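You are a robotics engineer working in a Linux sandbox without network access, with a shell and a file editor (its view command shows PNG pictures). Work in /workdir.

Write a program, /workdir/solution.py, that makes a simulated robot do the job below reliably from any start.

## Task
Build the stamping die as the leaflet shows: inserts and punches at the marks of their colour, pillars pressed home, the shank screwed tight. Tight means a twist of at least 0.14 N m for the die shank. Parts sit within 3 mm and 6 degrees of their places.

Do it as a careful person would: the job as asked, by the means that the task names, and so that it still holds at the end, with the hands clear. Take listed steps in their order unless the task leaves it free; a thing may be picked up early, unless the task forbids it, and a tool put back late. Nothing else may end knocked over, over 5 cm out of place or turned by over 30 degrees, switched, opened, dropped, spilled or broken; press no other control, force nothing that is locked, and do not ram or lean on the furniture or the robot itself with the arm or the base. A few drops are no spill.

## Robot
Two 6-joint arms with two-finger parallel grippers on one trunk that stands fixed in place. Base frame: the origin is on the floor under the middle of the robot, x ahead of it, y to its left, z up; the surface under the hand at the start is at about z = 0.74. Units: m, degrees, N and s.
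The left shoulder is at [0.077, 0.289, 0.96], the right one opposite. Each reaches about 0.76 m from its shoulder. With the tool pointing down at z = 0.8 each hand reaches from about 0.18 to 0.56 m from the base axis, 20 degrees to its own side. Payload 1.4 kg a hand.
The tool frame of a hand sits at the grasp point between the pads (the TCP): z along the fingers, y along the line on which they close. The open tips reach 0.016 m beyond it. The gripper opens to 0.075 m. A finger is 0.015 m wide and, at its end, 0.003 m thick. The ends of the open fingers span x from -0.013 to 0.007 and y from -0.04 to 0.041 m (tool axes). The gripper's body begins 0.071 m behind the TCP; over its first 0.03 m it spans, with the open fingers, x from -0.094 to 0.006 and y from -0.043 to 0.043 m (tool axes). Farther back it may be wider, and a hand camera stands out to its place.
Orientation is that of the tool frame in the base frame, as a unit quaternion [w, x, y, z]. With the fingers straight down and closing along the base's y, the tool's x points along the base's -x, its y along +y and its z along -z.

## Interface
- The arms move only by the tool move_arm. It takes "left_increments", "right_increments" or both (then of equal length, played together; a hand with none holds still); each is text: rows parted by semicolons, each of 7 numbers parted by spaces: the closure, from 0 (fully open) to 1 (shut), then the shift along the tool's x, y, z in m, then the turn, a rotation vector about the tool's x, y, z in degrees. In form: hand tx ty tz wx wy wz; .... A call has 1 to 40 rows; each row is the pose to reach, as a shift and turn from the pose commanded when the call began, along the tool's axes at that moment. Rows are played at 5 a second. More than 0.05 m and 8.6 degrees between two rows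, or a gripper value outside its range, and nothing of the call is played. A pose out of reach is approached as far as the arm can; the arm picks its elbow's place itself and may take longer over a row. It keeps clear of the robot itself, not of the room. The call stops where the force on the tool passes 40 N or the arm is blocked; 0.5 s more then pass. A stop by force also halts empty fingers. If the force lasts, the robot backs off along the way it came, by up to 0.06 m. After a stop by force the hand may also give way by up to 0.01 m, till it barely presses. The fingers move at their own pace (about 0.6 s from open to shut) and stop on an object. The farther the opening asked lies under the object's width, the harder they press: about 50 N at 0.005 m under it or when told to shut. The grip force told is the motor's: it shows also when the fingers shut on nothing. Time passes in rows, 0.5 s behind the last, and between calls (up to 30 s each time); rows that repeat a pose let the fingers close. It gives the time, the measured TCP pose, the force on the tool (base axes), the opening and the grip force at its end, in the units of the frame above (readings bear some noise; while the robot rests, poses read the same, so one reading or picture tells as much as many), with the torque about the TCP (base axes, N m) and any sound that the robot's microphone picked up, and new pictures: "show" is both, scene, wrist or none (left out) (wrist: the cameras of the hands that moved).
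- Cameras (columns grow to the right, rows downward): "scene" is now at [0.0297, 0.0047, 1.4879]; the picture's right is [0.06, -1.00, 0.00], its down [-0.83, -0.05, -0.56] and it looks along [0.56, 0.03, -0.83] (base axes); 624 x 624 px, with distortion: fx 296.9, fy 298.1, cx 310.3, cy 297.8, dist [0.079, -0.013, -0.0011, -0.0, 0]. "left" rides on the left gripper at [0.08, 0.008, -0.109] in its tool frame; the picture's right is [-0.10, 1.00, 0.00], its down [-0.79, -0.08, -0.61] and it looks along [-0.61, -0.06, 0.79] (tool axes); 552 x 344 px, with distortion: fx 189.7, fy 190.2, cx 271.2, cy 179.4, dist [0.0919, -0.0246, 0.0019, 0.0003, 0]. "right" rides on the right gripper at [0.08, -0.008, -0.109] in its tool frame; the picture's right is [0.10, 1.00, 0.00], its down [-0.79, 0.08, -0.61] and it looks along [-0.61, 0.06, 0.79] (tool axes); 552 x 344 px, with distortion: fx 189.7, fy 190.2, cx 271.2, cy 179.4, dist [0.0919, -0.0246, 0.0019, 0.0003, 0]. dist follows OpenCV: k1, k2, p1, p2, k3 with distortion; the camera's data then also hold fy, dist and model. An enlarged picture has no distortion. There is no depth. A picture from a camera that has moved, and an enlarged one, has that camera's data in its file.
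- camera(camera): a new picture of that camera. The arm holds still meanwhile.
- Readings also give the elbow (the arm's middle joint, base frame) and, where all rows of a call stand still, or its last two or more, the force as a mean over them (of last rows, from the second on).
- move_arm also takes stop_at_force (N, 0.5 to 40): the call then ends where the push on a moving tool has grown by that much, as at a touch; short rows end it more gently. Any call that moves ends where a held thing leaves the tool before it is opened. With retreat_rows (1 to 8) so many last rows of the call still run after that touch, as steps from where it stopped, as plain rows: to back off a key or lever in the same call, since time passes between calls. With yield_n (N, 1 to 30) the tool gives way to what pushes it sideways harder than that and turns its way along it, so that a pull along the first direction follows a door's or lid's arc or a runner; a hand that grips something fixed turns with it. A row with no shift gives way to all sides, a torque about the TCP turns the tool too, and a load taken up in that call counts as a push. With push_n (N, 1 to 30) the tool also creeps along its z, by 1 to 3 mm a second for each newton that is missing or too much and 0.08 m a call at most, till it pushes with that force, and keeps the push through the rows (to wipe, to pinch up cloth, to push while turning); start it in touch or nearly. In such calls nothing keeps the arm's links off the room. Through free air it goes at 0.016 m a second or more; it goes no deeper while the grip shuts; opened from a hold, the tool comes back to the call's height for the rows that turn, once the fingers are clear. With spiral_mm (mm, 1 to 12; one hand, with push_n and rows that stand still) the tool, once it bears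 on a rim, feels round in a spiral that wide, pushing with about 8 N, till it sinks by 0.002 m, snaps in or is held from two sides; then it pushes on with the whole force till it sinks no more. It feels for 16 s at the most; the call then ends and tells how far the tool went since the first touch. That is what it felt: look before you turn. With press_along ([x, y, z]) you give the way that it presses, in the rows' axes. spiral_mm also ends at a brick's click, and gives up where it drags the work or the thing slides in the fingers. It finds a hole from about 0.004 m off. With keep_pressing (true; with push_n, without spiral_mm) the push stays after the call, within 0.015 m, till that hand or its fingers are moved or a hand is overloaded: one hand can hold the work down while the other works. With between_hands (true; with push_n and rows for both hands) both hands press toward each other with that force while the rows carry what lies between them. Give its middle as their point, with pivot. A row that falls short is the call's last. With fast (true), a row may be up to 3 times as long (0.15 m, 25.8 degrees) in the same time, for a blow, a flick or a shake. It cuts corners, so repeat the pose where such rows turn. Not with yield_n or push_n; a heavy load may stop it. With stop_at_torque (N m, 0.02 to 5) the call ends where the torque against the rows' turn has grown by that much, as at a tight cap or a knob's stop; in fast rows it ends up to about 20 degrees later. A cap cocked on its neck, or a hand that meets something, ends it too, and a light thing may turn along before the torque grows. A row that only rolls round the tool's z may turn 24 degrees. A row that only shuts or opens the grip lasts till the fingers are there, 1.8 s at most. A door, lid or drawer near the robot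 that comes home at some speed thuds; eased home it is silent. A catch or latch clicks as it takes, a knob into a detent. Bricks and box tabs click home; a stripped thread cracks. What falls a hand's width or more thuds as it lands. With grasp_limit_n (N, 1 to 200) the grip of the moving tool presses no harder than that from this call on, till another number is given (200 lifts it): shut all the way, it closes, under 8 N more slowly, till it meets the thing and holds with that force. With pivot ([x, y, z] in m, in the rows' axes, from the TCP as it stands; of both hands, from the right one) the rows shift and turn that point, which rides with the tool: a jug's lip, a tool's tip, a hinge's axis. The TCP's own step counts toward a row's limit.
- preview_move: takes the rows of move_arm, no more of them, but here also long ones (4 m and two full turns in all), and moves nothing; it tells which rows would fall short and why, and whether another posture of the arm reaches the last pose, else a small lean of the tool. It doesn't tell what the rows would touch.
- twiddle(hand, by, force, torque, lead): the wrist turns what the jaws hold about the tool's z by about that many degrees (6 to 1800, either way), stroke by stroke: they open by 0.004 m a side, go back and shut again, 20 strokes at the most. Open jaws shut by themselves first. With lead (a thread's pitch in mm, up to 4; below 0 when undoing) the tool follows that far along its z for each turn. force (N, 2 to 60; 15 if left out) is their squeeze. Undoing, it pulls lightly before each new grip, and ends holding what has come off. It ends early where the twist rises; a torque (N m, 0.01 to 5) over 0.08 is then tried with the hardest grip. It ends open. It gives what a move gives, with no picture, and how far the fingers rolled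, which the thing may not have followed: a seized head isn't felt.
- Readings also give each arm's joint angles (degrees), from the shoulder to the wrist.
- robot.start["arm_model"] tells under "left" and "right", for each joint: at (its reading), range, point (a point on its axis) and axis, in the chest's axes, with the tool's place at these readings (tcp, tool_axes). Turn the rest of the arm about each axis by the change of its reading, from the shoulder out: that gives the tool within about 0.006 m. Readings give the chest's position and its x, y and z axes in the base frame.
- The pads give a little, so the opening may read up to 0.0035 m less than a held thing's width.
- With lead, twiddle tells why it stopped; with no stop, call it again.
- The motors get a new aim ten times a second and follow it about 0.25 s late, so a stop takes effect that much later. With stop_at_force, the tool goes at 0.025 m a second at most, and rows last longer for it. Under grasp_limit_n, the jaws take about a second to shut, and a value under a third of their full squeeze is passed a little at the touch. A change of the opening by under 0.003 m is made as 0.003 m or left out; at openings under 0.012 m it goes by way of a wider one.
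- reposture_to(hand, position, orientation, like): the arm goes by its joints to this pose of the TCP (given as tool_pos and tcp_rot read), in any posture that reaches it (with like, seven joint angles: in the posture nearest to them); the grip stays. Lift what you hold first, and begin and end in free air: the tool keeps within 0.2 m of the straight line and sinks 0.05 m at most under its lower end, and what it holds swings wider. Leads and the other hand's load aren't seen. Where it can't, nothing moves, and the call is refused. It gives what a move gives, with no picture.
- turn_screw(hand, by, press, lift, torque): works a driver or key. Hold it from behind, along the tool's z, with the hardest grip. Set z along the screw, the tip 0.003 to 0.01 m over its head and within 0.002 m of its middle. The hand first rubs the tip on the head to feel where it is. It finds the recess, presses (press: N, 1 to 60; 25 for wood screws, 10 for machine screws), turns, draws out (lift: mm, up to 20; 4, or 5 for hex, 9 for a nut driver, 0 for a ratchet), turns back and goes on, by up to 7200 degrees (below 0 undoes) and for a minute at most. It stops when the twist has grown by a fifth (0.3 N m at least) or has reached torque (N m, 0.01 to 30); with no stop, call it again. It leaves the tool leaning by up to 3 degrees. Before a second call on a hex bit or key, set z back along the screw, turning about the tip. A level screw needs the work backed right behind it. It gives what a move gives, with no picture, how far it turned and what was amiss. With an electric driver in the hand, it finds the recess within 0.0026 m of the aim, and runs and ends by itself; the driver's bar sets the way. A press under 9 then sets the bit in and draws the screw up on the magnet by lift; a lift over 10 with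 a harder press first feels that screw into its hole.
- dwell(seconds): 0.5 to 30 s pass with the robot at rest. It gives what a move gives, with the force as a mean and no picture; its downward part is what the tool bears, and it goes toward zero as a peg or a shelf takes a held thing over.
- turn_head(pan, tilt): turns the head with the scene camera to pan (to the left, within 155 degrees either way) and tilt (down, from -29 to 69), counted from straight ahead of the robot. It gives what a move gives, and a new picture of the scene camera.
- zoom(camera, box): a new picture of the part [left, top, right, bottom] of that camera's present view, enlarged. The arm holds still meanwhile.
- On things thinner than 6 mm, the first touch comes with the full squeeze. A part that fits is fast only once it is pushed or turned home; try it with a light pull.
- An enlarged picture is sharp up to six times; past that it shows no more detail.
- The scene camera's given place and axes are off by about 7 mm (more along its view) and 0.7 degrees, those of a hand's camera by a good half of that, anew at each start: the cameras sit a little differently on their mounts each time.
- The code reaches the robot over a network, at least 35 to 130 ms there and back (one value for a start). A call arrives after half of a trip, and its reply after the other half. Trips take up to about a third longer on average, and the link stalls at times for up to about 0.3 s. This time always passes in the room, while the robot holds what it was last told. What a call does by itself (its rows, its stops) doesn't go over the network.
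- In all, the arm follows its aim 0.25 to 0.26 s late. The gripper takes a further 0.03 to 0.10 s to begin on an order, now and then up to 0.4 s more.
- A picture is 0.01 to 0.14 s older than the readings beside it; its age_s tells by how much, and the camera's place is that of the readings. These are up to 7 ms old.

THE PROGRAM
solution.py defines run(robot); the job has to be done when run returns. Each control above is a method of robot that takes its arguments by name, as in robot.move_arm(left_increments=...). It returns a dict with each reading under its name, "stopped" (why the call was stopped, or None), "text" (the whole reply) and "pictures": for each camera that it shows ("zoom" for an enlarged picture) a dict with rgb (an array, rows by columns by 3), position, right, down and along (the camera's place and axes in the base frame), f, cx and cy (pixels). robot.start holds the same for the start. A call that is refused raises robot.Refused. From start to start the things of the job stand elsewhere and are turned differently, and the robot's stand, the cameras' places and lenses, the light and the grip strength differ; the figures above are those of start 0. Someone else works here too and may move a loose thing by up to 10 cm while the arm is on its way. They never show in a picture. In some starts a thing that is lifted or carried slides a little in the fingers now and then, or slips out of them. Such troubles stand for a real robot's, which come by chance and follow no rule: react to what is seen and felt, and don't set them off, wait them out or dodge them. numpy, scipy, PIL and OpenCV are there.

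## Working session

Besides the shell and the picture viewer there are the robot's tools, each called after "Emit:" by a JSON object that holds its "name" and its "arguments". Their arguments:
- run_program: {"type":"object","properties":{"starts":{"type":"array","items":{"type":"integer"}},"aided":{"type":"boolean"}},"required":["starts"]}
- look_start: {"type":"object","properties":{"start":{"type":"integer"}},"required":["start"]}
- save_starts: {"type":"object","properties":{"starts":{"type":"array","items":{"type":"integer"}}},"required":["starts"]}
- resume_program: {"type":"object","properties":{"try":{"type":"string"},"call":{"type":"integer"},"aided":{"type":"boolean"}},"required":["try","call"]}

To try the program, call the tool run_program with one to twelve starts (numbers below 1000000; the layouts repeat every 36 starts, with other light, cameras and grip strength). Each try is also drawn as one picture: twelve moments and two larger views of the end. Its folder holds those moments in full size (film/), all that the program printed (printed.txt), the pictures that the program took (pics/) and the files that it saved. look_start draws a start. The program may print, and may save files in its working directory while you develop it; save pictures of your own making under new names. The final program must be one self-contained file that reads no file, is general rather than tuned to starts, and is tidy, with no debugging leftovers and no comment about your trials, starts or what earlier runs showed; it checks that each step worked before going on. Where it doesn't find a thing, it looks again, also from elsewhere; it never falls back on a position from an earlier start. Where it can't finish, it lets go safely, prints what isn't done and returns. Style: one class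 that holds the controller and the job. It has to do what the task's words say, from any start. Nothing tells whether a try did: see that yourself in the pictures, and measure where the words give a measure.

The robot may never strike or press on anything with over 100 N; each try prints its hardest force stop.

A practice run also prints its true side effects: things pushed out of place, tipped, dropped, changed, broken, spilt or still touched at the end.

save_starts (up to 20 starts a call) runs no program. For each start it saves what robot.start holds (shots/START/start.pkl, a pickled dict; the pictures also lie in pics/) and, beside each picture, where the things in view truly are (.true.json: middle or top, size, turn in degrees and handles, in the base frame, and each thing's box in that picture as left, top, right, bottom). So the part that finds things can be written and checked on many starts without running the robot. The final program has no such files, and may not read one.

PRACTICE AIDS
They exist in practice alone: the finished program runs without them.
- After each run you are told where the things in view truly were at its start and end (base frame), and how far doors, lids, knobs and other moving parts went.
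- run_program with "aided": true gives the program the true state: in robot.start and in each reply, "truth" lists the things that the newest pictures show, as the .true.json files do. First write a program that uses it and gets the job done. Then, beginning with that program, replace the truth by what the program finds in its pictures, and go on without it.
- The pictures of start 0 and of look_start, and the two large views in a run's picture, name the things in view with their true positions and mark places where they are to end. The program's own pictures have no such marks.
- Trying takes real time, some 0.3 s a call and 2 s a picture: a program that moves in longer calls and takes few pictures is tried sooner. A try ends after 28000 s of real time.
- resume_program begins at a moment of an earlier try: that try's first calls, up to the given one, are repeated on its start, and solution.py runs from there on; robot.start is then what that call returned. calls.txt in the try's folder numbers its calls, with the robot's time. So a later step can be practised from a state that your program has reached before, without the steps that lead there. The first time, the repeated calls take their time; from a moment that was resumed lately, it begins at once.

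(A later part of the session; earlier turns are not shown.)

```bash
cd /workdir; wc -l src/*; cat src/a_geometry.py src/b_shapes.py src/c_vision.py
```

```text
   121 src/a_geometry.py
   253 src/b_shapes.py
   268 src/c_vision.py
   374 src/d_robot.py
   363 src/e_look.py
   391 src/f_handle.py
   267 src/g_job.py
    62 src/h_run.py
  2099 total
"""Builds the stamping die shown on the leaflet. Lengths are in mm, angles in degrees, forces in N."""

import itertools
from contextlib import suppress
from types import SimpleNamespace as Record

import cv2
import numpy as np
from scipy.optimize import least_squares, linear_sum_assignment
from scipy.spatial import ConvexHull
from scipy.spatial.transform import Rotation

inv = np.linalg.inv
norm = np.linalg.norm
TABLE = 740.0
UP = np.array([0.0, 0.0, 1.0])


# ---------------------------------------------------------------- poses (4 x 4, or stacks of them)

def motion(vector):
    """The pose made of a shift and a rotation vector."""
    vector = np.asarray(vector, float)
    flat = vector.reshape(-1, 6)
    pose = np.tile(np.eye(4), (len(flat), 1, 1))
    pose[:, :3, :3] = Rotation.from_rotvec(np.radians(flat[:, 3:])).as_matrix()
    pose[:, :3, 3] = flat[:, :3]
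    return pose.reshape(vector.shape[:-1] + (4, 4))


def vector_of(pose):
    """The inverse of motion."""
    spin = Rotation.from_matrix(pose[..., :3, :3].reshape(-1, 3, 3)).as_rotvec()
    return np.concatenate([pose[..., :3, 3], np.degrees(spin).reshape(pose.shape[:-2] + (3,))], -1)


def at(x=0.0, y=0.0, z=0.0, roll=0.0, pitch=0.0, yaw=0.0):
    """A shift and a turn about one of the axes."""
    return motion(np.stack(np.broadcast_arrays(x, y, z, roll, pitch, yaw), -1))


def carry(pose, points):
    return np.asarray(points, float) @ np.swapaxes(pose[..., :3, :3], -1, -2) + pose[..., None, :3, 3]


def heading(pose):
    return np.degrees(np.arctan2(pose[1, 0], pose[0, 0]))


def unit(vectors):
    return vectors / np.maximum(norm(vectors, axis=-1, keepdims=True), 1e-9)


# ---------------------------------------------------------------- arm kinematics

SHOULDERS = {"left": np.array([60.0, 300.0, 960.0]), "right": np.array([60.0, -300.0, 960.0])}
JOINT_LOW = np.array([-140, -84, 24, -84, -80, -113])
JOINT_HIGH = np.array([140, 114, 170, 84, 80, 113])
JOINT_AXES = (2, 1, 1, 1, 0, 2)
LINKS = np.array([[0, 0, 0], [20, 0, 0], [0, 0, 264], [-60, 0, 245], [0, 0, 74], [0, 0, 0], [44, 0, 166.3]])


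def frames(hand, joints):
    """The frames of the six joints and, last, of the tool."""
    joints = np.asarray(joints, float)
    chain = [at(*SHOULDERS[hand])]
    for index, axis in enumerate(JOINT_AXES):
        step = np.zeros(joints.shape)
        step[..., :3], step[..., 3 + axis] = LINKS[index], joints[..., index]
        chain.append(chain[-1] @ motion(step))
    return chain[1:] + [chain[-1] @ at(*LINKS[-1])]


def forward(hand, joints):
    return frames(hand, joints)[-1]


def inverse(hand, pose):
    """Joint angles for tool poses, elbow up; NaN where the arm is too short."""
    across, along = pose[..., :3, 0], pose[..., :3, 2]
    wrist = pose[..., :3, 3] - pose[..., :3, :3] @ LINKS[-1] - SHOULDERS[hand]
    swing = np.arctan2(wrist[..., 1], wrist[..., 0])
    outward = np.stack([np.cos(swing), np.sin(swing), 0 * swing], -1)
    pitch = np.arctan2((along * outward).sum(-1), -along[..., 2])
    radius = np.hypot(wrist[..., 0], wrist[..., 1]) - LINKS[1, 0] - LINKS[4, 2] * np.sin(pitch)
    height = wrist[..., 2] + LINKS[4, 2] * np.cos(pitch)
    upper, fore, span = LINKS[2, 2], norm(LINKS[3]), np.hypot(radius, height)
    with np.errstate(invalid="ignore"):
        lift = np.arctan2(radius, height) - np.arccos((upper**2 + span**2 - fore**2) / (2 * upper * span))
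        elbow = np.arccos((span**2 - upper**2 - fore**2) / (2 * upper * fore)) - np.arctan2(*LINKS[3, ::2])
        lean = -np.arcsin((along * np.cross(UP, outward)).sum(-1))
    back = -outward * np.cos(pitch)[..., None] - UP * np.sin(pitch)[..., None]
    roll = np.arctan2((np.cross(back, across) * along).sum(-1), (back * across).sum(-1))
    return np.degrees(np.stack([swing, lift, elbow, np.pi - pitch - lift - elbow, lean, roll], -1))


def slack(joints):
    """The distance to the nearest joint limit; negative beyond it or out of reach."""
    return np.nan_to_num(np.minimum(joints - JOINT_LOW, JOINT_HIGH - joints).min(-1), nan=-99)


def jacobian(hand, joints):
    """Shift of the tool (mm) and its turn (rad) for each radian of each joint."""
    chain = frames(hand, joints)
    axes = np.stack([frame[..., :3, axis] for frame, axis in zip(chain, JOINT_AXES)], -2)
    arms = np.stack([chain[-1][..., :3, 3] - frame[..., :3, 3] for frame in chain[:-1]], -2)
    return np.concatenate([np.cross(axes, arms), axes], -1)


def pointing(yaw, tilt):
    """Fingers down, closing across the heading yaw, and leaning forward by tilt."""
    return at(yaw=yaw) @ at(pitch=180 - np.asarray(tilt, float))


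def backed(poses, heights):
    """Tool poses drawn up by heights: along the fingers if that leads away from the trunk, else straight."""
    way = poses[..., :3, 2] / poses[..., 2:3, 2]
    way = np.where((way[..., :1] > 0) & (poses[..., :1, 3] < 280), way, UP)
    return at(*np.moveaxis(way * np.asarray(heights, float)[..., None], -1, 0)) @ poses


# ---------------------------------------------------------------- shapes
# A shape has convex solids (to hide things and to collide with), edges (point, direction)
# and spots of known colour (point, normal, colour). Its origin is the middle of its underside.

COLOURS = ("table", "red", "yellow", "blue", "grey", "black", "bronze", "any")
GREY = COLOURS.index("grey")


def outline(length, width, radius, z=0.0, centre=(0, 0)):
    """The corners of a rounded rectangle; a circle where the radius is half the width."""
    arc = np.radians(np.linspace(0, 90, 9 if radius > 4.5 else 3))
    quarters = [np.c_[sx * (length / 2 - radius) + radius * np.cos(arc + k * np.pi / 2),
                      sy * (width / 2 - radius) + radius * np.sin(arc + k * np.pi / 2), 0 * arc]
                for k, (sx, sy) in enumerate([(1, 1), (-1, 1), (-1, -1), (1, -1)])]
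    return np.vstack(quarters) + [*centre, z]


def trace(corners, step):
    """Points and directions at even steps round a closed polygon."""
    sides = np.roll(corners, -1, 0) - corners
    ends = np.cumsum(norm(sides, axis=1))
    count = max(int(ends[-1] / step), 8)
    way = (np.arange(count) + 0.5) * ends[-1] / count
    side = np.searchsorted(ends, way)
    directions = unit(sides[side])
    return np.c_[corners[side] + sides[side] - directions * (ends[side] - way)[:, None], directions]


def solid(corners, crisp=True):
    """A convex body; its silhouette is a usable edge if it is crisp."""
    planes = np.unique(ConvexHull(corners).equations.round(3), axis=0)
    if len(planes) > 18:
        angles = np.arange(16) * np.pi / 8
        normals = np.vstack([np.c_[np.cos(angles), np.sin(angles), 0 * angles], UP, -UP])
        planes = np.c_[normals, -(corners @ normals.T).max(0)]
    return Record(solids=[Record(corners=corners, planes=planes, crisp=crisp)])


def rim(length, width, radius, z, centre=(0, 0), density=1):
    return Record(edges=[trace(outline(length, width, radius, z, centre), (1.0 + length / 60) / density)])


def spots(colour, length, width, radius, z, centre=(0, 0), facing=0):
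    """A ring of spots on a level face, or on one that faces outward (1) or inward (-1)."""
    ring = trace(outline(length, width, radius, z, centre), (length + width) / 12 + 1)
    normals = facing * np.cross(ring[:, 3:], UP) if facing else np.tile(UP, (len(ring), 1))
    return Record(spots=[np.c_[ring[:, :3], normals, np.full(len(ring), COLOURS.index(colour))]])


def join(*pieces, rest=np.eye(4)):
    """One shape of several; rest is where its upright frame is, if it lies."""
    return Record(rest=rest, **{key: [item for piece in pieces for item in getattr(piece, key, [])]
                                for key in ("solids", "edges", "spots")})


def block(length, width, radius, low, high, top=None, side=None, bevel=0.0, centre=(0, 0), crisp=True):
    """An upright prism with the colours of its top and sides; bare metal sides have none."""
    face = (length - 2 * bevel, width - 2 * bevel, max(radius - bevel, 0))
    corners = [outline(*face, high, centre)] + [outline(length, width, radius, z, centre) for z in (low, high - bevel)]
    inset = min(width / 10, 2.5)
    pieces = [solid(np.vstack(corners), crisp)]
    if top:
        pieces.append(spots(top, face[0] - 2 * inset, face[1] - 2 * inset, max(face[2] - inset, 0), high, centre))
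    if side:
        pieces += [spots(side, length, width, radius, low + (high - low) * share, centre, 1) for share in (0.25, 0.75)]
    return join(*pieces)


def patch(colour, length, width, z, centre):
    return join(rim(length, width, 0.8, z, centre), spots(colour, length * 0.7, width * 0.4, 0, z, centre))


def halo(length, width, radius, high, gap=3.0):
    """The table that shows round a thing: beyond its top and before its foot."""
    ring = (length + 2 * gap, width + 2 * gap, radius + gap)
    return join(spots("table", *ring, high, facing=-1), spots("table", *ring, 0, facing=1))


STATIONS = (-39, -13, 13, 39)
MARKS = ("red", "yellow", "blue", "grey")
MARK_ROW = -37.1
POSTS = (-66, 66)
SLOTS = (-22.1, 22.1)
RACK_TOP = 32
RACK_PLACES = (-126, -84, -42, 0, 42, 84, 126)
FINGER = np.array([(15, -6.7, 2.7), (-12.2, -26.3, 7.5), (-40, -46, 19), (-68, -66, 25)])  # z, back edge, thickness


def plate(colour, thickness, mouth, openings, side=None):
    return join(block(166, 56, 4, 0, thickness, colour, side, crisp=bool(side)), rim(165.4, 55.4, 4, thickness),
                *[rim(mouth, mouth, mouth / 2, thickness, (x, 0)) for x in POSTS], *openings, halo(166, 56, 4, thickness))


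def insert(colour):
    return join(block(21, 25, 1.2, 0, 17, crisp=False), block(21.3, 25.3, 1.2, 17, 25, side=colour, bevel=0.7),
                *[patch(colour, 19, 5.3, 25, (0, y)) for y in (-8.9, 8.9)], halo(21, 25, 1.2, 25))


def punch(colour):
    return join(block(9, 13, 1, 6, 55, crisp=False), block(15.1, 19.1, 1, 55, 67, colour, colour, bevel=0.3),
                rim(14.6, 18.6, 1, 67))


def fingers(opening):
    """Both fingers in the tool's frame, each a thin tip, a thick root and a foot, with their outlines."""
    pieces = []
    for side in (-1, 1):
        def corner(level, back, outer):
            z, rear, thickness = FINGER[level]
            return [rear if back else 6, side * (opening / 2 + outer * thickness), z]

        for levels in ((0, 1), (1, 2, 3)):
            pieces.append(solid(np.array([corner(*key) for key in itertools.product(levels, (0, 1), (0, 1))]), False))
        pieces.append(block(94, 21, 0, -68, -48, centre=(-41, side * (opening / 2 + 10.5)), crisp=False))
        line = [corner(*key) for key in ((1, 1, 0), (0, 1, 0), (0, 0, 0), (0, 0, 1), (1, 0, 1), (2, 0, 1))]
        pieces.append(Record(edges=[trace(np.array(line + line[-2:0:-1]), 2.0)]))
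    return join(*pieces)


def wedge(half_width, *profile):
    return solid(np.array([(x, y, z) for x, z in profile for y in (-half_width, half_width)], float))


def leaflet():
    """A board that leans back from its lower edge, with the prop behind it."""
    board = at(pitch=-60)
    corners = np.vstack([carry(board, outline(305, 428, 0, 0, (152.5, 0))), outline(170, 428, 0, 0, (85, 0))])
    paper = carry(board, trace(outline(60, 420, 0, 0, (34, 0)), 20)[:, :3])
    table = [(-6, y, 0) for y in range(-200, 201, 20)] + [(x, y, 0) for x in range(0, 40, 5) for y in (-222, 222)]
    marks = [np.c_[points, np.tile([*UP, COLOURS.index(colour)], (len(points), 1))]
             for points, colour in ((paper, "grey"), (table, "table"))]
    return join(solid(corners), Record(spots=marks))


def skin(shape, step):
    """Points all over the surfaces of a shape's solids, about a step apart."""
    points = []
    for piece in shape.solids:
        for triangle in piece.corners[ConvexHull(piece.corners).simplices]:
            count = int(np.ptp(triangle, axis=0).max() / step) + 1
            shares = [(i, j, count - i - j) for i in range(count + 1) for j in range(count + 1 - i)]
            points.append(np.array(shares) / count @ triangle)
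    points = np.vstack(points)
    return points[np.unique(np.round(points / (0.7 * step)), axis=0, return_index=True)[1]]


def moved(shape, pose):
    """The shape with all its points and directions taken to the pose."""
    def carried(rows):
        return np.c_[carry(pose, rows[:, :3]), rows[:, 3:6] @ pose[:3, :3].T, rows[:, 6:]]

    return Record(edges=[carried(rows) for rows in shape.edges], spots=[carried(rows) for rows in shape.spots], solids=[
        Record(corners=carry(pose, piece.corners), planes=piece.planes @ inv(pose), crisp=piece.crisp) for piece in shape.solids])


def toppled(shape, turn, hold):
    """A shape of prisms that lies turned, with its origin under the point to hold."""
    pieces = [Record(edges=shape.edges, spots=[rows for rows in shape.spots if rows[0, 6]])]
    for piece in shape.solids:
        _, foot, head = np.split(piece.corners, 3)
        ribs = list(np.stack([foot, head], 1)[1::3]) if len(foot) == 12 else []
        pieces.append(Record(solids=[Record(corners=piece.corners, planes=piece.planes, crisp=not ribs)],
                             edges=[trace(line, 2.0 if len(line) == 2 else 1.3) for line in [foot, head] + ribs]))
    corners = carry(turn, np.vstack([piece.corners for piece in shape.solids]))
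    rest = at(*-carry(turn, [hold])[0, :2], -corners[:, 2].min()) @ turn
    pieces = [moved(join(*pieces), rest)]
    for piece in pieces[0].solids:
        low, high = piece.corners.min(0), piece.corners.max(0)
        pieces.append(spots("any", *(high - low)[:2] * [0.85, 0.3], 0, high[2] - 1, (low + high)[:2] / 2))
    corners = np.vstack([piece.corners for piece in pieces[0].solids])
    low, high = corners.min(0), corners.max(0)
    pieces.append(moved(join(halo(*(high - low)[:2], 0, high[2])), at(*(low + high)[:2] / 2)))
    return join(*pieces, rest=rest)


def clearance(points, bodies, enough=25.0):
    """The smallest gap between the points and the bodies, up to enough."""
    points = points.reshape(-1, 3)
    gap = enough
    for shape, pose in bodies:
        corners = carry(pose, np.vstack([piece.corners for piece in shape.solids]))
        near = points[points[:, 2] < corners[:, 2].max() + enough]
        near = carry(inv(pose), near[((near > corners.min(0) - enough) & (near < corners.max(0) + enough)).all(1)])
        for piece in shape.solids:
            gap = (near @ piece.planes[:, :3].T + piece.planes[:, 3]).max(1).min(initial=gap)
    return gap


PUNCH_SLOTS = [rim(11.3, 15.3, 1.2, 10, (x, 0)) for x in STATIONS]
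SHAPES = {
    "shoe": join(block(196, 92, 4, 0, 24, "grey", crisp=False), rim(195.3, 91.2, 4, 24), halo(196, 92, 4, 24),
                 *[rim(23, 27.2, 2, 24, (x, 0)) for x in STATIONS],
                 *[rim(102.2, 12.3, 2, 24, (0, y)) for y in SLOTS],
                 *[rim(15.8, 15.8, 7.9, 24, (x, 0)) for x in POSTS],
< truncated lines 326-377 >
# The robot refuses poses in which this hull of the hand enters this hull of the trunk.
HULL = skin(join(solid(np.array([(x, side * y, z) for z, y, back in ((13, 38, -6), (-12, 42, -26), (-48, 58, -52))
                                 for x in (2, back) for side in (-1, 1)], float)),
                 block(86, 116, 1, -110, -48, centre=(-41, 0)), block(66, 66, 33, -205, -110, centre=(-44, 0)),
                 wedge(4, (70, -105), (90, -110), (71, -142), (20, -115))), 12)
TRUNK = join(wedge(445, (-80, 785), (165, 785), (171, 791), (171, 860), (165, 866), (-80, 866)),
             *[block(160, 160, 80, 869, 1015, centre=shoulder[:2]) for shoulder in SHOULDERS.values()]), at()
# ---------------------------------------------------------------- vision
# A view has a picture, the camera's pose and its pinhole figures. A body is (shape, pose).

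def project(view, points):
    local = (points - view.pose[:3, 3]) @ view.pose[:3, :3]
    return view.centre + view.focal * local[..., :2] / np.maximum(local[..., 2:], 1.0)


def inside(view, pixels, border=0):
    return ((pixels >= border) & (pixels <= np.array(view.rgb.shape[1::-1]) - 1 - border)).all(-1)


def read_maps(maps, layers, pixels):
    columns, rows = np.moveaxis((pixels + 0.5).astype(np.int32), -1, 0)
    return maps[layers, rows.clip(0, maps.shape[1] - 1), columns.clip(0, maps.shape[2] - 1)]


def colour_maps(image):
    """How much each pixel looks like each of COLOURS, from 0 to 1."""
    hue, saturation, value = cv2.split(cv2.cvtColor(image, cv2.COLOR_RGB2HSV))

    def above(values, low, high):
        return np.clip((values - low) / (high - low), 0, 1)

    def tint(middle, width):
        return above(np.abs((hue - middle + 180) % 360 - 180), width + 8, width) * above(saturation, 0.28, 0.42)

    green = image[..., 1][(tint(160, 22) > 0.5) & (value > 50)]
    level = np.median(green) if green.size > 0.05 * hue.size else 110.0
    lit = above(value / level, 0.42, 0.58)
    table = tint(160, 24) * above(value / level, 0.3, 0.45)
    return np.stack([table, tint(357, 14) * above(value, 25, 45), tint(50, 8) * above(value / level, 0.7, 1.0),
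                     tint(214, 16) * lit, above(saturation, 0.36, 0.22) * lit, 1 - lit,
                     tint(45, 25) * above(value, 15, 30), 1 - table])


def edge_maps(image):
    """Edge strength for eight directions of the edge's normal."""
    dx, dy = (cv2.Sobel(image, cv2.CV_32F, *order, scale=1 / 8) for order in ((1, 0), (0, 1)))
    xx, xy, yy = (np.einsum("ijk,ijk->ij", a, b) for a, b in ((dx, dx), (dx, dy), (dy, dy)))
    turns = [(float(np.cos(angle)), float(np.sin(angle))) for angle in np.arange(8) * np.pi / 8]
    maps = [np.tanh(np.sqrt(np.abs(c * c * xx + 2 * c * s * xy + s * s * yy)) / 11) for c, s in turns]
    return [np.maximum(maps[k] - 0.7 * maps[k - 4], 0) for k in range(8)]


def hidden(points, eye, bodies, margin):
    """Which points lie behind one of the bodies, grown by the margin."""
    blocked = np.zeros(len(points), bool)
    for shape, pose in bodies:
        local = carry(inv(pose), np.vstack([points, eye]))
        for piece in shape.solids:
            heights = local @ piece.planes[:, :3].T + piece.planes[:, 3] - margin
            start, rise = heights[:-1], heights[-1] - heights[:-1]
            crossing = -start / np.where(np.abs(rise) < 1e-9, 1e-9, rise)
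            entry = np.where(rise <= -1e-9, crossing, 0).max(1, initial=0)
            blocked |= entry < np.where(rise > -1e-9, crossing, 1).min(1, initial=1)
    return blocked


def cover(view, bodies, grow=2):
    """The pixels that the bodies take up."""
    mask = np.zeros(view.rgb.shape[:2], np.uint8)
    for shape, pose in bodies:
        for piece in shape.solids:
            corners = carry(pose, piece.corners)
            depths = (corners - view.pose[:3, 3]) @ view.pose[:3, 2] - 20
            ahead, behind = corners[depths > 0], corners[depths <= 0]
            shares = depths[depths > 0][:, None] / (depths[depths > 0][:, None] - depths[depths <= 0])
            cuts = ahead[:, None] + shares[..., None] * (behind - ahead[:, None])
            if len(ahead):
                pixels = project(view, np.vstack([ahead, cuts.reshape(-1, 3)]))
                cv2.fillConvexPoly(mask, cv2.convexHull(pixels.round().astype(np.int32)), 1)
    return cv2.dilate(mask, np.ones((2 * grow + 1,) * 2, np.uint8)) > 0


def visible_edges(view, bodies, others):
    """Points and directions of the bodies' rims and silhouettes that the view shows."""
    found = []
    for shape, pose in bodies:
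        edges = list(shape.edges)
        for piece in shape.solids:
            if piece.crisp:
                pixels = project(view, carry(pose, piece.corners)).astype(np.float32)
                hull = piece.corners[cv2.convexHull(pixels, returnPoints=False)[:, 0]]
                edges.append(trace(hull, 1.0 + np.ptp(hull, axis=0).max() / 60))
        found += [np.c_[carry(pose, edge[:, :3]), edge[:, 3:] @ pose[:3, :3].T] for edge in edges]
    edges = np.vstack(found)
    edges = edges[inside(view, project(view, edges[:, :3]), 4)]
    eye = view.pose[:3, 3]
    return edges[~hidden(edges[:, :3], eye, bodies, -0.45) & ~hidden(edges[:, :3], eye, others, 0.8)]


def linearise(view, edges, pivot):
    """The edges' pixels and normals, and how the pixels follow a small motion about the pivot."""
    pixels = project(view, edges[:, :3])
    normals = unit(project(view, edges[:, :3] + 0.1 * edges[:, 3:]) - pixels)[:, ::-1] * [-1, 1]
    moved = project(view, carry(pivot @ motion(0.01 * np.eye(6)) @ inv(pivot), edges[:, :3]))
    return pixels, normals, (moved - pixels) / 0.01


def nearest_edges(image, pixels, normals, width):
    """The offset along each normal to the most likely edge, and that edge's strength."""
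    offsets = np.linspace(-2.5, 2.5, 41) * width
    along = normals[:, None, ::-1] * [-1, 1]

    def profile(shift):
        grid = pixels[:, None] + (offsets + shift)[:, None] * normals[:, None]
        return sum(cv2.remap(image, (grid + k * along).astype(np.float32), None, cv2.INTER_LINEAR,
                             borderMode=cv2.BORDER_REPLICATE) for k in (-1, 0, 1)) / 3

    slope = norm(profile(1) - profile(-1), axis=2) / 2
    before, middle, after = slope[:, :-2], slope[:, 1:-1], slope[:, 2:]
    peaks = np.tanh(middle / 10) * ((middle >= before) & (middle > after))
    best = np.arange(len(pixels)), (peaks * np.exp(-0.5 * (offsets[1:-1] / width) ** 2)).argmax(1)
    bend = np.maximum(2 * middle - before - after, 1e-6)[best]
    between = np.clip(0.5 * (after - before)[best] / bend, -0.5, 0.5)
    return offsets[1:-1][best[1]] + between * (offsets[1] - offsets[0]), peaks[best]


def align(view, bodies, others, pivot, spread):
    """Moves the bodies as one, about the pivot and within the spread, onto the picture's edges.

    Gives that move, the share of their edges that the picture bears out, and the information gained.
    """
    spread = np.asarray(spread, float)
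    best = Record(move=np.eye(4), support=0.0, merit=-np.inf, information=np.zeros((6, 6)))
    edges = visible_edges(view, bodies, others)
    if len(edges) < 12:
        return best
    scale = view.focal / np.median(norm(edges[:, :3] - view.pose[:3, 3], axis=1))
    pixels, normals, slopes = linearise(view, edges[::len(edges) // 250 + 1], pivot)
    layers = np.round(np.arctan2(normals[:, 1], normals[:, 0]) * 8 / np.pi).astype(int) % 8
    random = np.random.default_rng(0)
    stray = np.sqrt(np.mean(np.sum((spread[:, None] * (slopes * normals).sum(2)) ** 2, 0)))
    guesses = random.normal(size=(3000, 6))
    corner = np.maximum(pixels.min(0) - 5 * stray - 8, 0).astype(int)
    end = (pixels.max(0) + 5 * stray + 8).astype(int)
    for step in (0.4, 0.25, 0.15, 0.08):
        blur = max(0.4 * step * stray, 0.3 * scale, 1.0)
        maps = np.stack([cv2.GaussianBlur(layer[corner[1]:end[1], corner[0]:end[0]], (0, 0), blur) for layer in view.edges])
        scores = read_maps(maps, layers, pixels - corner + np.tensordot(guesses * spread, slopes, 1)).mean(1)
        leaders = guesses[np.argsort(-scores * np.exp(-0.006 * (guesses**2).sum(1)))[:30]]
        guesses = np.vstack([leaders, np.repeat(leaders, 40, 0) + step * random.normal(size=(1200, 6))])
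    noise = np.hypot(0.4, 0.15 * scale)
    for state in (guesses[0] * spread, np.zeros(6)):
        for count, width in enumerate(np.array([4, 3, 2.2, 1.6, 1.6, 1.6]) * noise):
            move = pivot @ motion(state) @ inv(pivot)
            if count in (0, 3):
                edges = visible_edges(view, [(shape, move @ pose) for shape, pose in bodies], others)
                rest = np.c_[carry(inv(move), edges[:, :3]), edges[:, 3:] @ move[:3, :3]]
            if len(rest) < 12:
                break
            edges = np.c_[carry(move, rest[:, :3]), rest[:, 3:] @ move[:3, :3].T]
            pixels, normals, slopes = linearise(view, edges, move @ pivot)
            slopes = (slopes * normals).sum(2).T
            offsets, strength = nearest_edges(view.smooth, pixels, normals, width)
            change = np.zeros(6)
            for _ in range(3):
                weights = strength / (1 + ((offsets - slopes @ change) / (0.6 * width)) ** 2) ** 2
                weights *= min(1.0, 8 / np.sqrt(len(edges)) / 2.5) / noise**2
                information = slopes.T * weights @ slopes
                change = np.linalg.solve(information + np.diag(spread**-2),
                                         slopes.T @ (weights * offsets) - state / spread**2)
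            state = vector_of(motion(state) @ motion(change))
        else:
            support = np.mean(strength * np.exp(-0.5 * ((offsets - slopes @ change) / (1.5 * noise)) ** 2))
            merit = support - 0.004 * np.sum((state / spread) ** 2)
            if merit > best.merit:
                best = Record(move=pivot @ motion(state) @ inv(pivot), support=support, merit=merit,
                              information=information)
    return best


def likeness(view, maps, shape, poses):
    """How well the colours in the picture suit the shape at each pose, from 0 to 1."""
    marks = np.vstack(shape.spots)
    points = carry(poses, marks[:, :3])
    normals = marks[:, 3:6] @ np.swapaxes(poses[..., :3, :3], -1, -2)
    facing = (normals * (view.pose[:3, 3] - points)).sum(-1) > 0
    pixels, colours = project(view, points), marks[:, 6].astype(int)
    values = np.where(inside(view, pixels), read_maps(maps, colours, pixels), 0.4)
    groups = (colours[:, None] == np.unique(colours)).astype(float)
    shares = ((values * facing) @ groups + 0.25) / (facing @ groups + 0.5)
    return np.exp(np.log(shares).mean(-1))


def masked_maps(view, others):
    """Colour maps that say nothing either way where other things are."""
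    maps = view.colours.copy()
    maps[:, cover(view, others)] = 0.4
    return maps


def match(view, maps, kind, pose, others, spread):
    """Aligns a kind of part with the view, starting from a pose, and rates it by its edges and colours."""
    fit = align(view, [(SHAPES[kind], pose)], others, pose, spread)
    fit.kind, fit.pose = kind, fit.move @ pose
    fit.merit = fit.support + likeness(view, maps, SHAPES[kind], fit.pose) * (fit.support > 0.28)
    return fit


def main_colour(kind):
    """The colour of most of a kind's spots that show from above."""
    marks = np.vstack(SHAPES[kind].spots)
    return np.bincount(marks[(marks[:, 6] > 0) & (marks[:, 5] > -0.5), 6].astype(int)).argmax()


def wire_score(view, shape, poses):
    """How strong the picture's edges are along all edges of the shape, for each pose."""
    edges = np.vstack(shape.edges)
    edges = edges[::len(edges) // 70 + 1]
    pixels = project(view, carry(poses, edges[:, :3]))
    along = project(view, carry(poses, edges[:, :3] + edges[:, 3:])) - pixels
    layers = np.round(np.arctan2(along[..., 0], -along[..., 1]) * 8 / np.pi).astype(int) % 8
    return read_maps(view.soft, layers, pixels).mean(-1)


def search(sights, kind, low, high, rests=None):
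    """Likely poses, best first, of a kind of part between two corners, from views with their colour maps.

    It stands on the table, or else it may lean, at the heights that rests gives for each place.
    """
    shape = SHAPES[kind]
    marks = np.vstack(shape.spots)
    own = marks[marks[:, 6] > 0]
    length, width = np.ptp(own[:, :2], axis=0)
    step = np.clip(min(length, width) / 4, 4.0, 14.0)
    places = np.stack(np.meshgrid(*[np.arange(a, b, step) for a, b in zip(low, high)], [TABLE]), -1).reshape(-1, 3)
    places = rests(places) if rests else places
    coarse, middle = [], own[:, 2].mean() * UP
    for view, maps in sights:
        scale = view.focal / norm(view.pose[:3, 3] - [*(np.add(low, high) / 2), TABLE])
        window = int(np.clip(width, 16, 90) * scale) + 1
        near = cv2.blur(np.float32(maps[main_colour(kind)] > 0.35 + 0.15 * (not rests)), (window, window))
        pixels = project(view, places + middle)
        places = places[np.where(inside(view, pixels), read_maps(near[None], 0, pixels) > 0.12, len(sights) > 1)]
        brush = np.ones((int((step + length / 16) * scale) | 1,) * 2, np.uint8)
        coarse.append((view, np.stack([0.7 * cv2.dilate(layer, brush) + 0.3 * layer for layer in maps])))
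    if not len(places):
        return []

    def rate(poses, sights, wired):
        return np.concatenate([np.mean([
            likeness(view, maps, shape, poses[k:k + 500]) + (wired and wire_score(view, shape, poses[k:k + 500]))
            for view, maps in sights], 0) for k in range(0, len(poses), 500)])

    states = np.vstack([np.c_[places, np.full(len(places), yaw)] for yaw in HEADINGS.get(kind, range(0, 180, 15))])
    poses = at(*states.T[:3], yaw=states[:, 3])
    scores, seeds = rate(poses, coarse, bool(rests)), []
    apart, least = max(2.5 * step, length / 4), 0.7 * scores.max()
    while len(seeds) < 30 and scores.max() > least:
        seeds.append(poses[scores.argmax()])
        scores[(np.abs(states - states[scores.argmax()]) < [apart, apart, apart, 38]).all(1)] = 0
    seeds, random = np.array(seeds), np.random.default_rng(0)
    spread = np.array([max(step, length / 6), max(step, width / 6), *np.multiply((6, 20, 20), bool(rests)), 15])
    pivot = at(*middle)
    for share in np.repeat((0.8, 0.6, 0.8, 0.4, 0.6, 0.3, 0.15, 0.06), 3 if rests else 1):
        steps = share * spread * random.normal(size=(60, 6)) * (random.random((60, 6)) < 0.6)
        trials = seeds[:, None] @ pivot @ motion(np.vstack([np.zeros(6), steps])) @ inv(pivot)
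        scores = rate(trials.reshape(-1, 4, 4), sights, bool(rests)).reshape(len(seeds), -1)
        seeds = trials[np.arange(len(seeds)), scores.argmax(1)]
    found = []
    for index in np.argsort(-scores.max(1)):
        if not rests or all(np.abs(vector_of(inv(pose) @ seeds[index]) / [1, 1, 1, 4, 4, 4]).max() > 4 for _, pose in found):
            found.append((scores[index].max(), seeds[index]))
    return found
```

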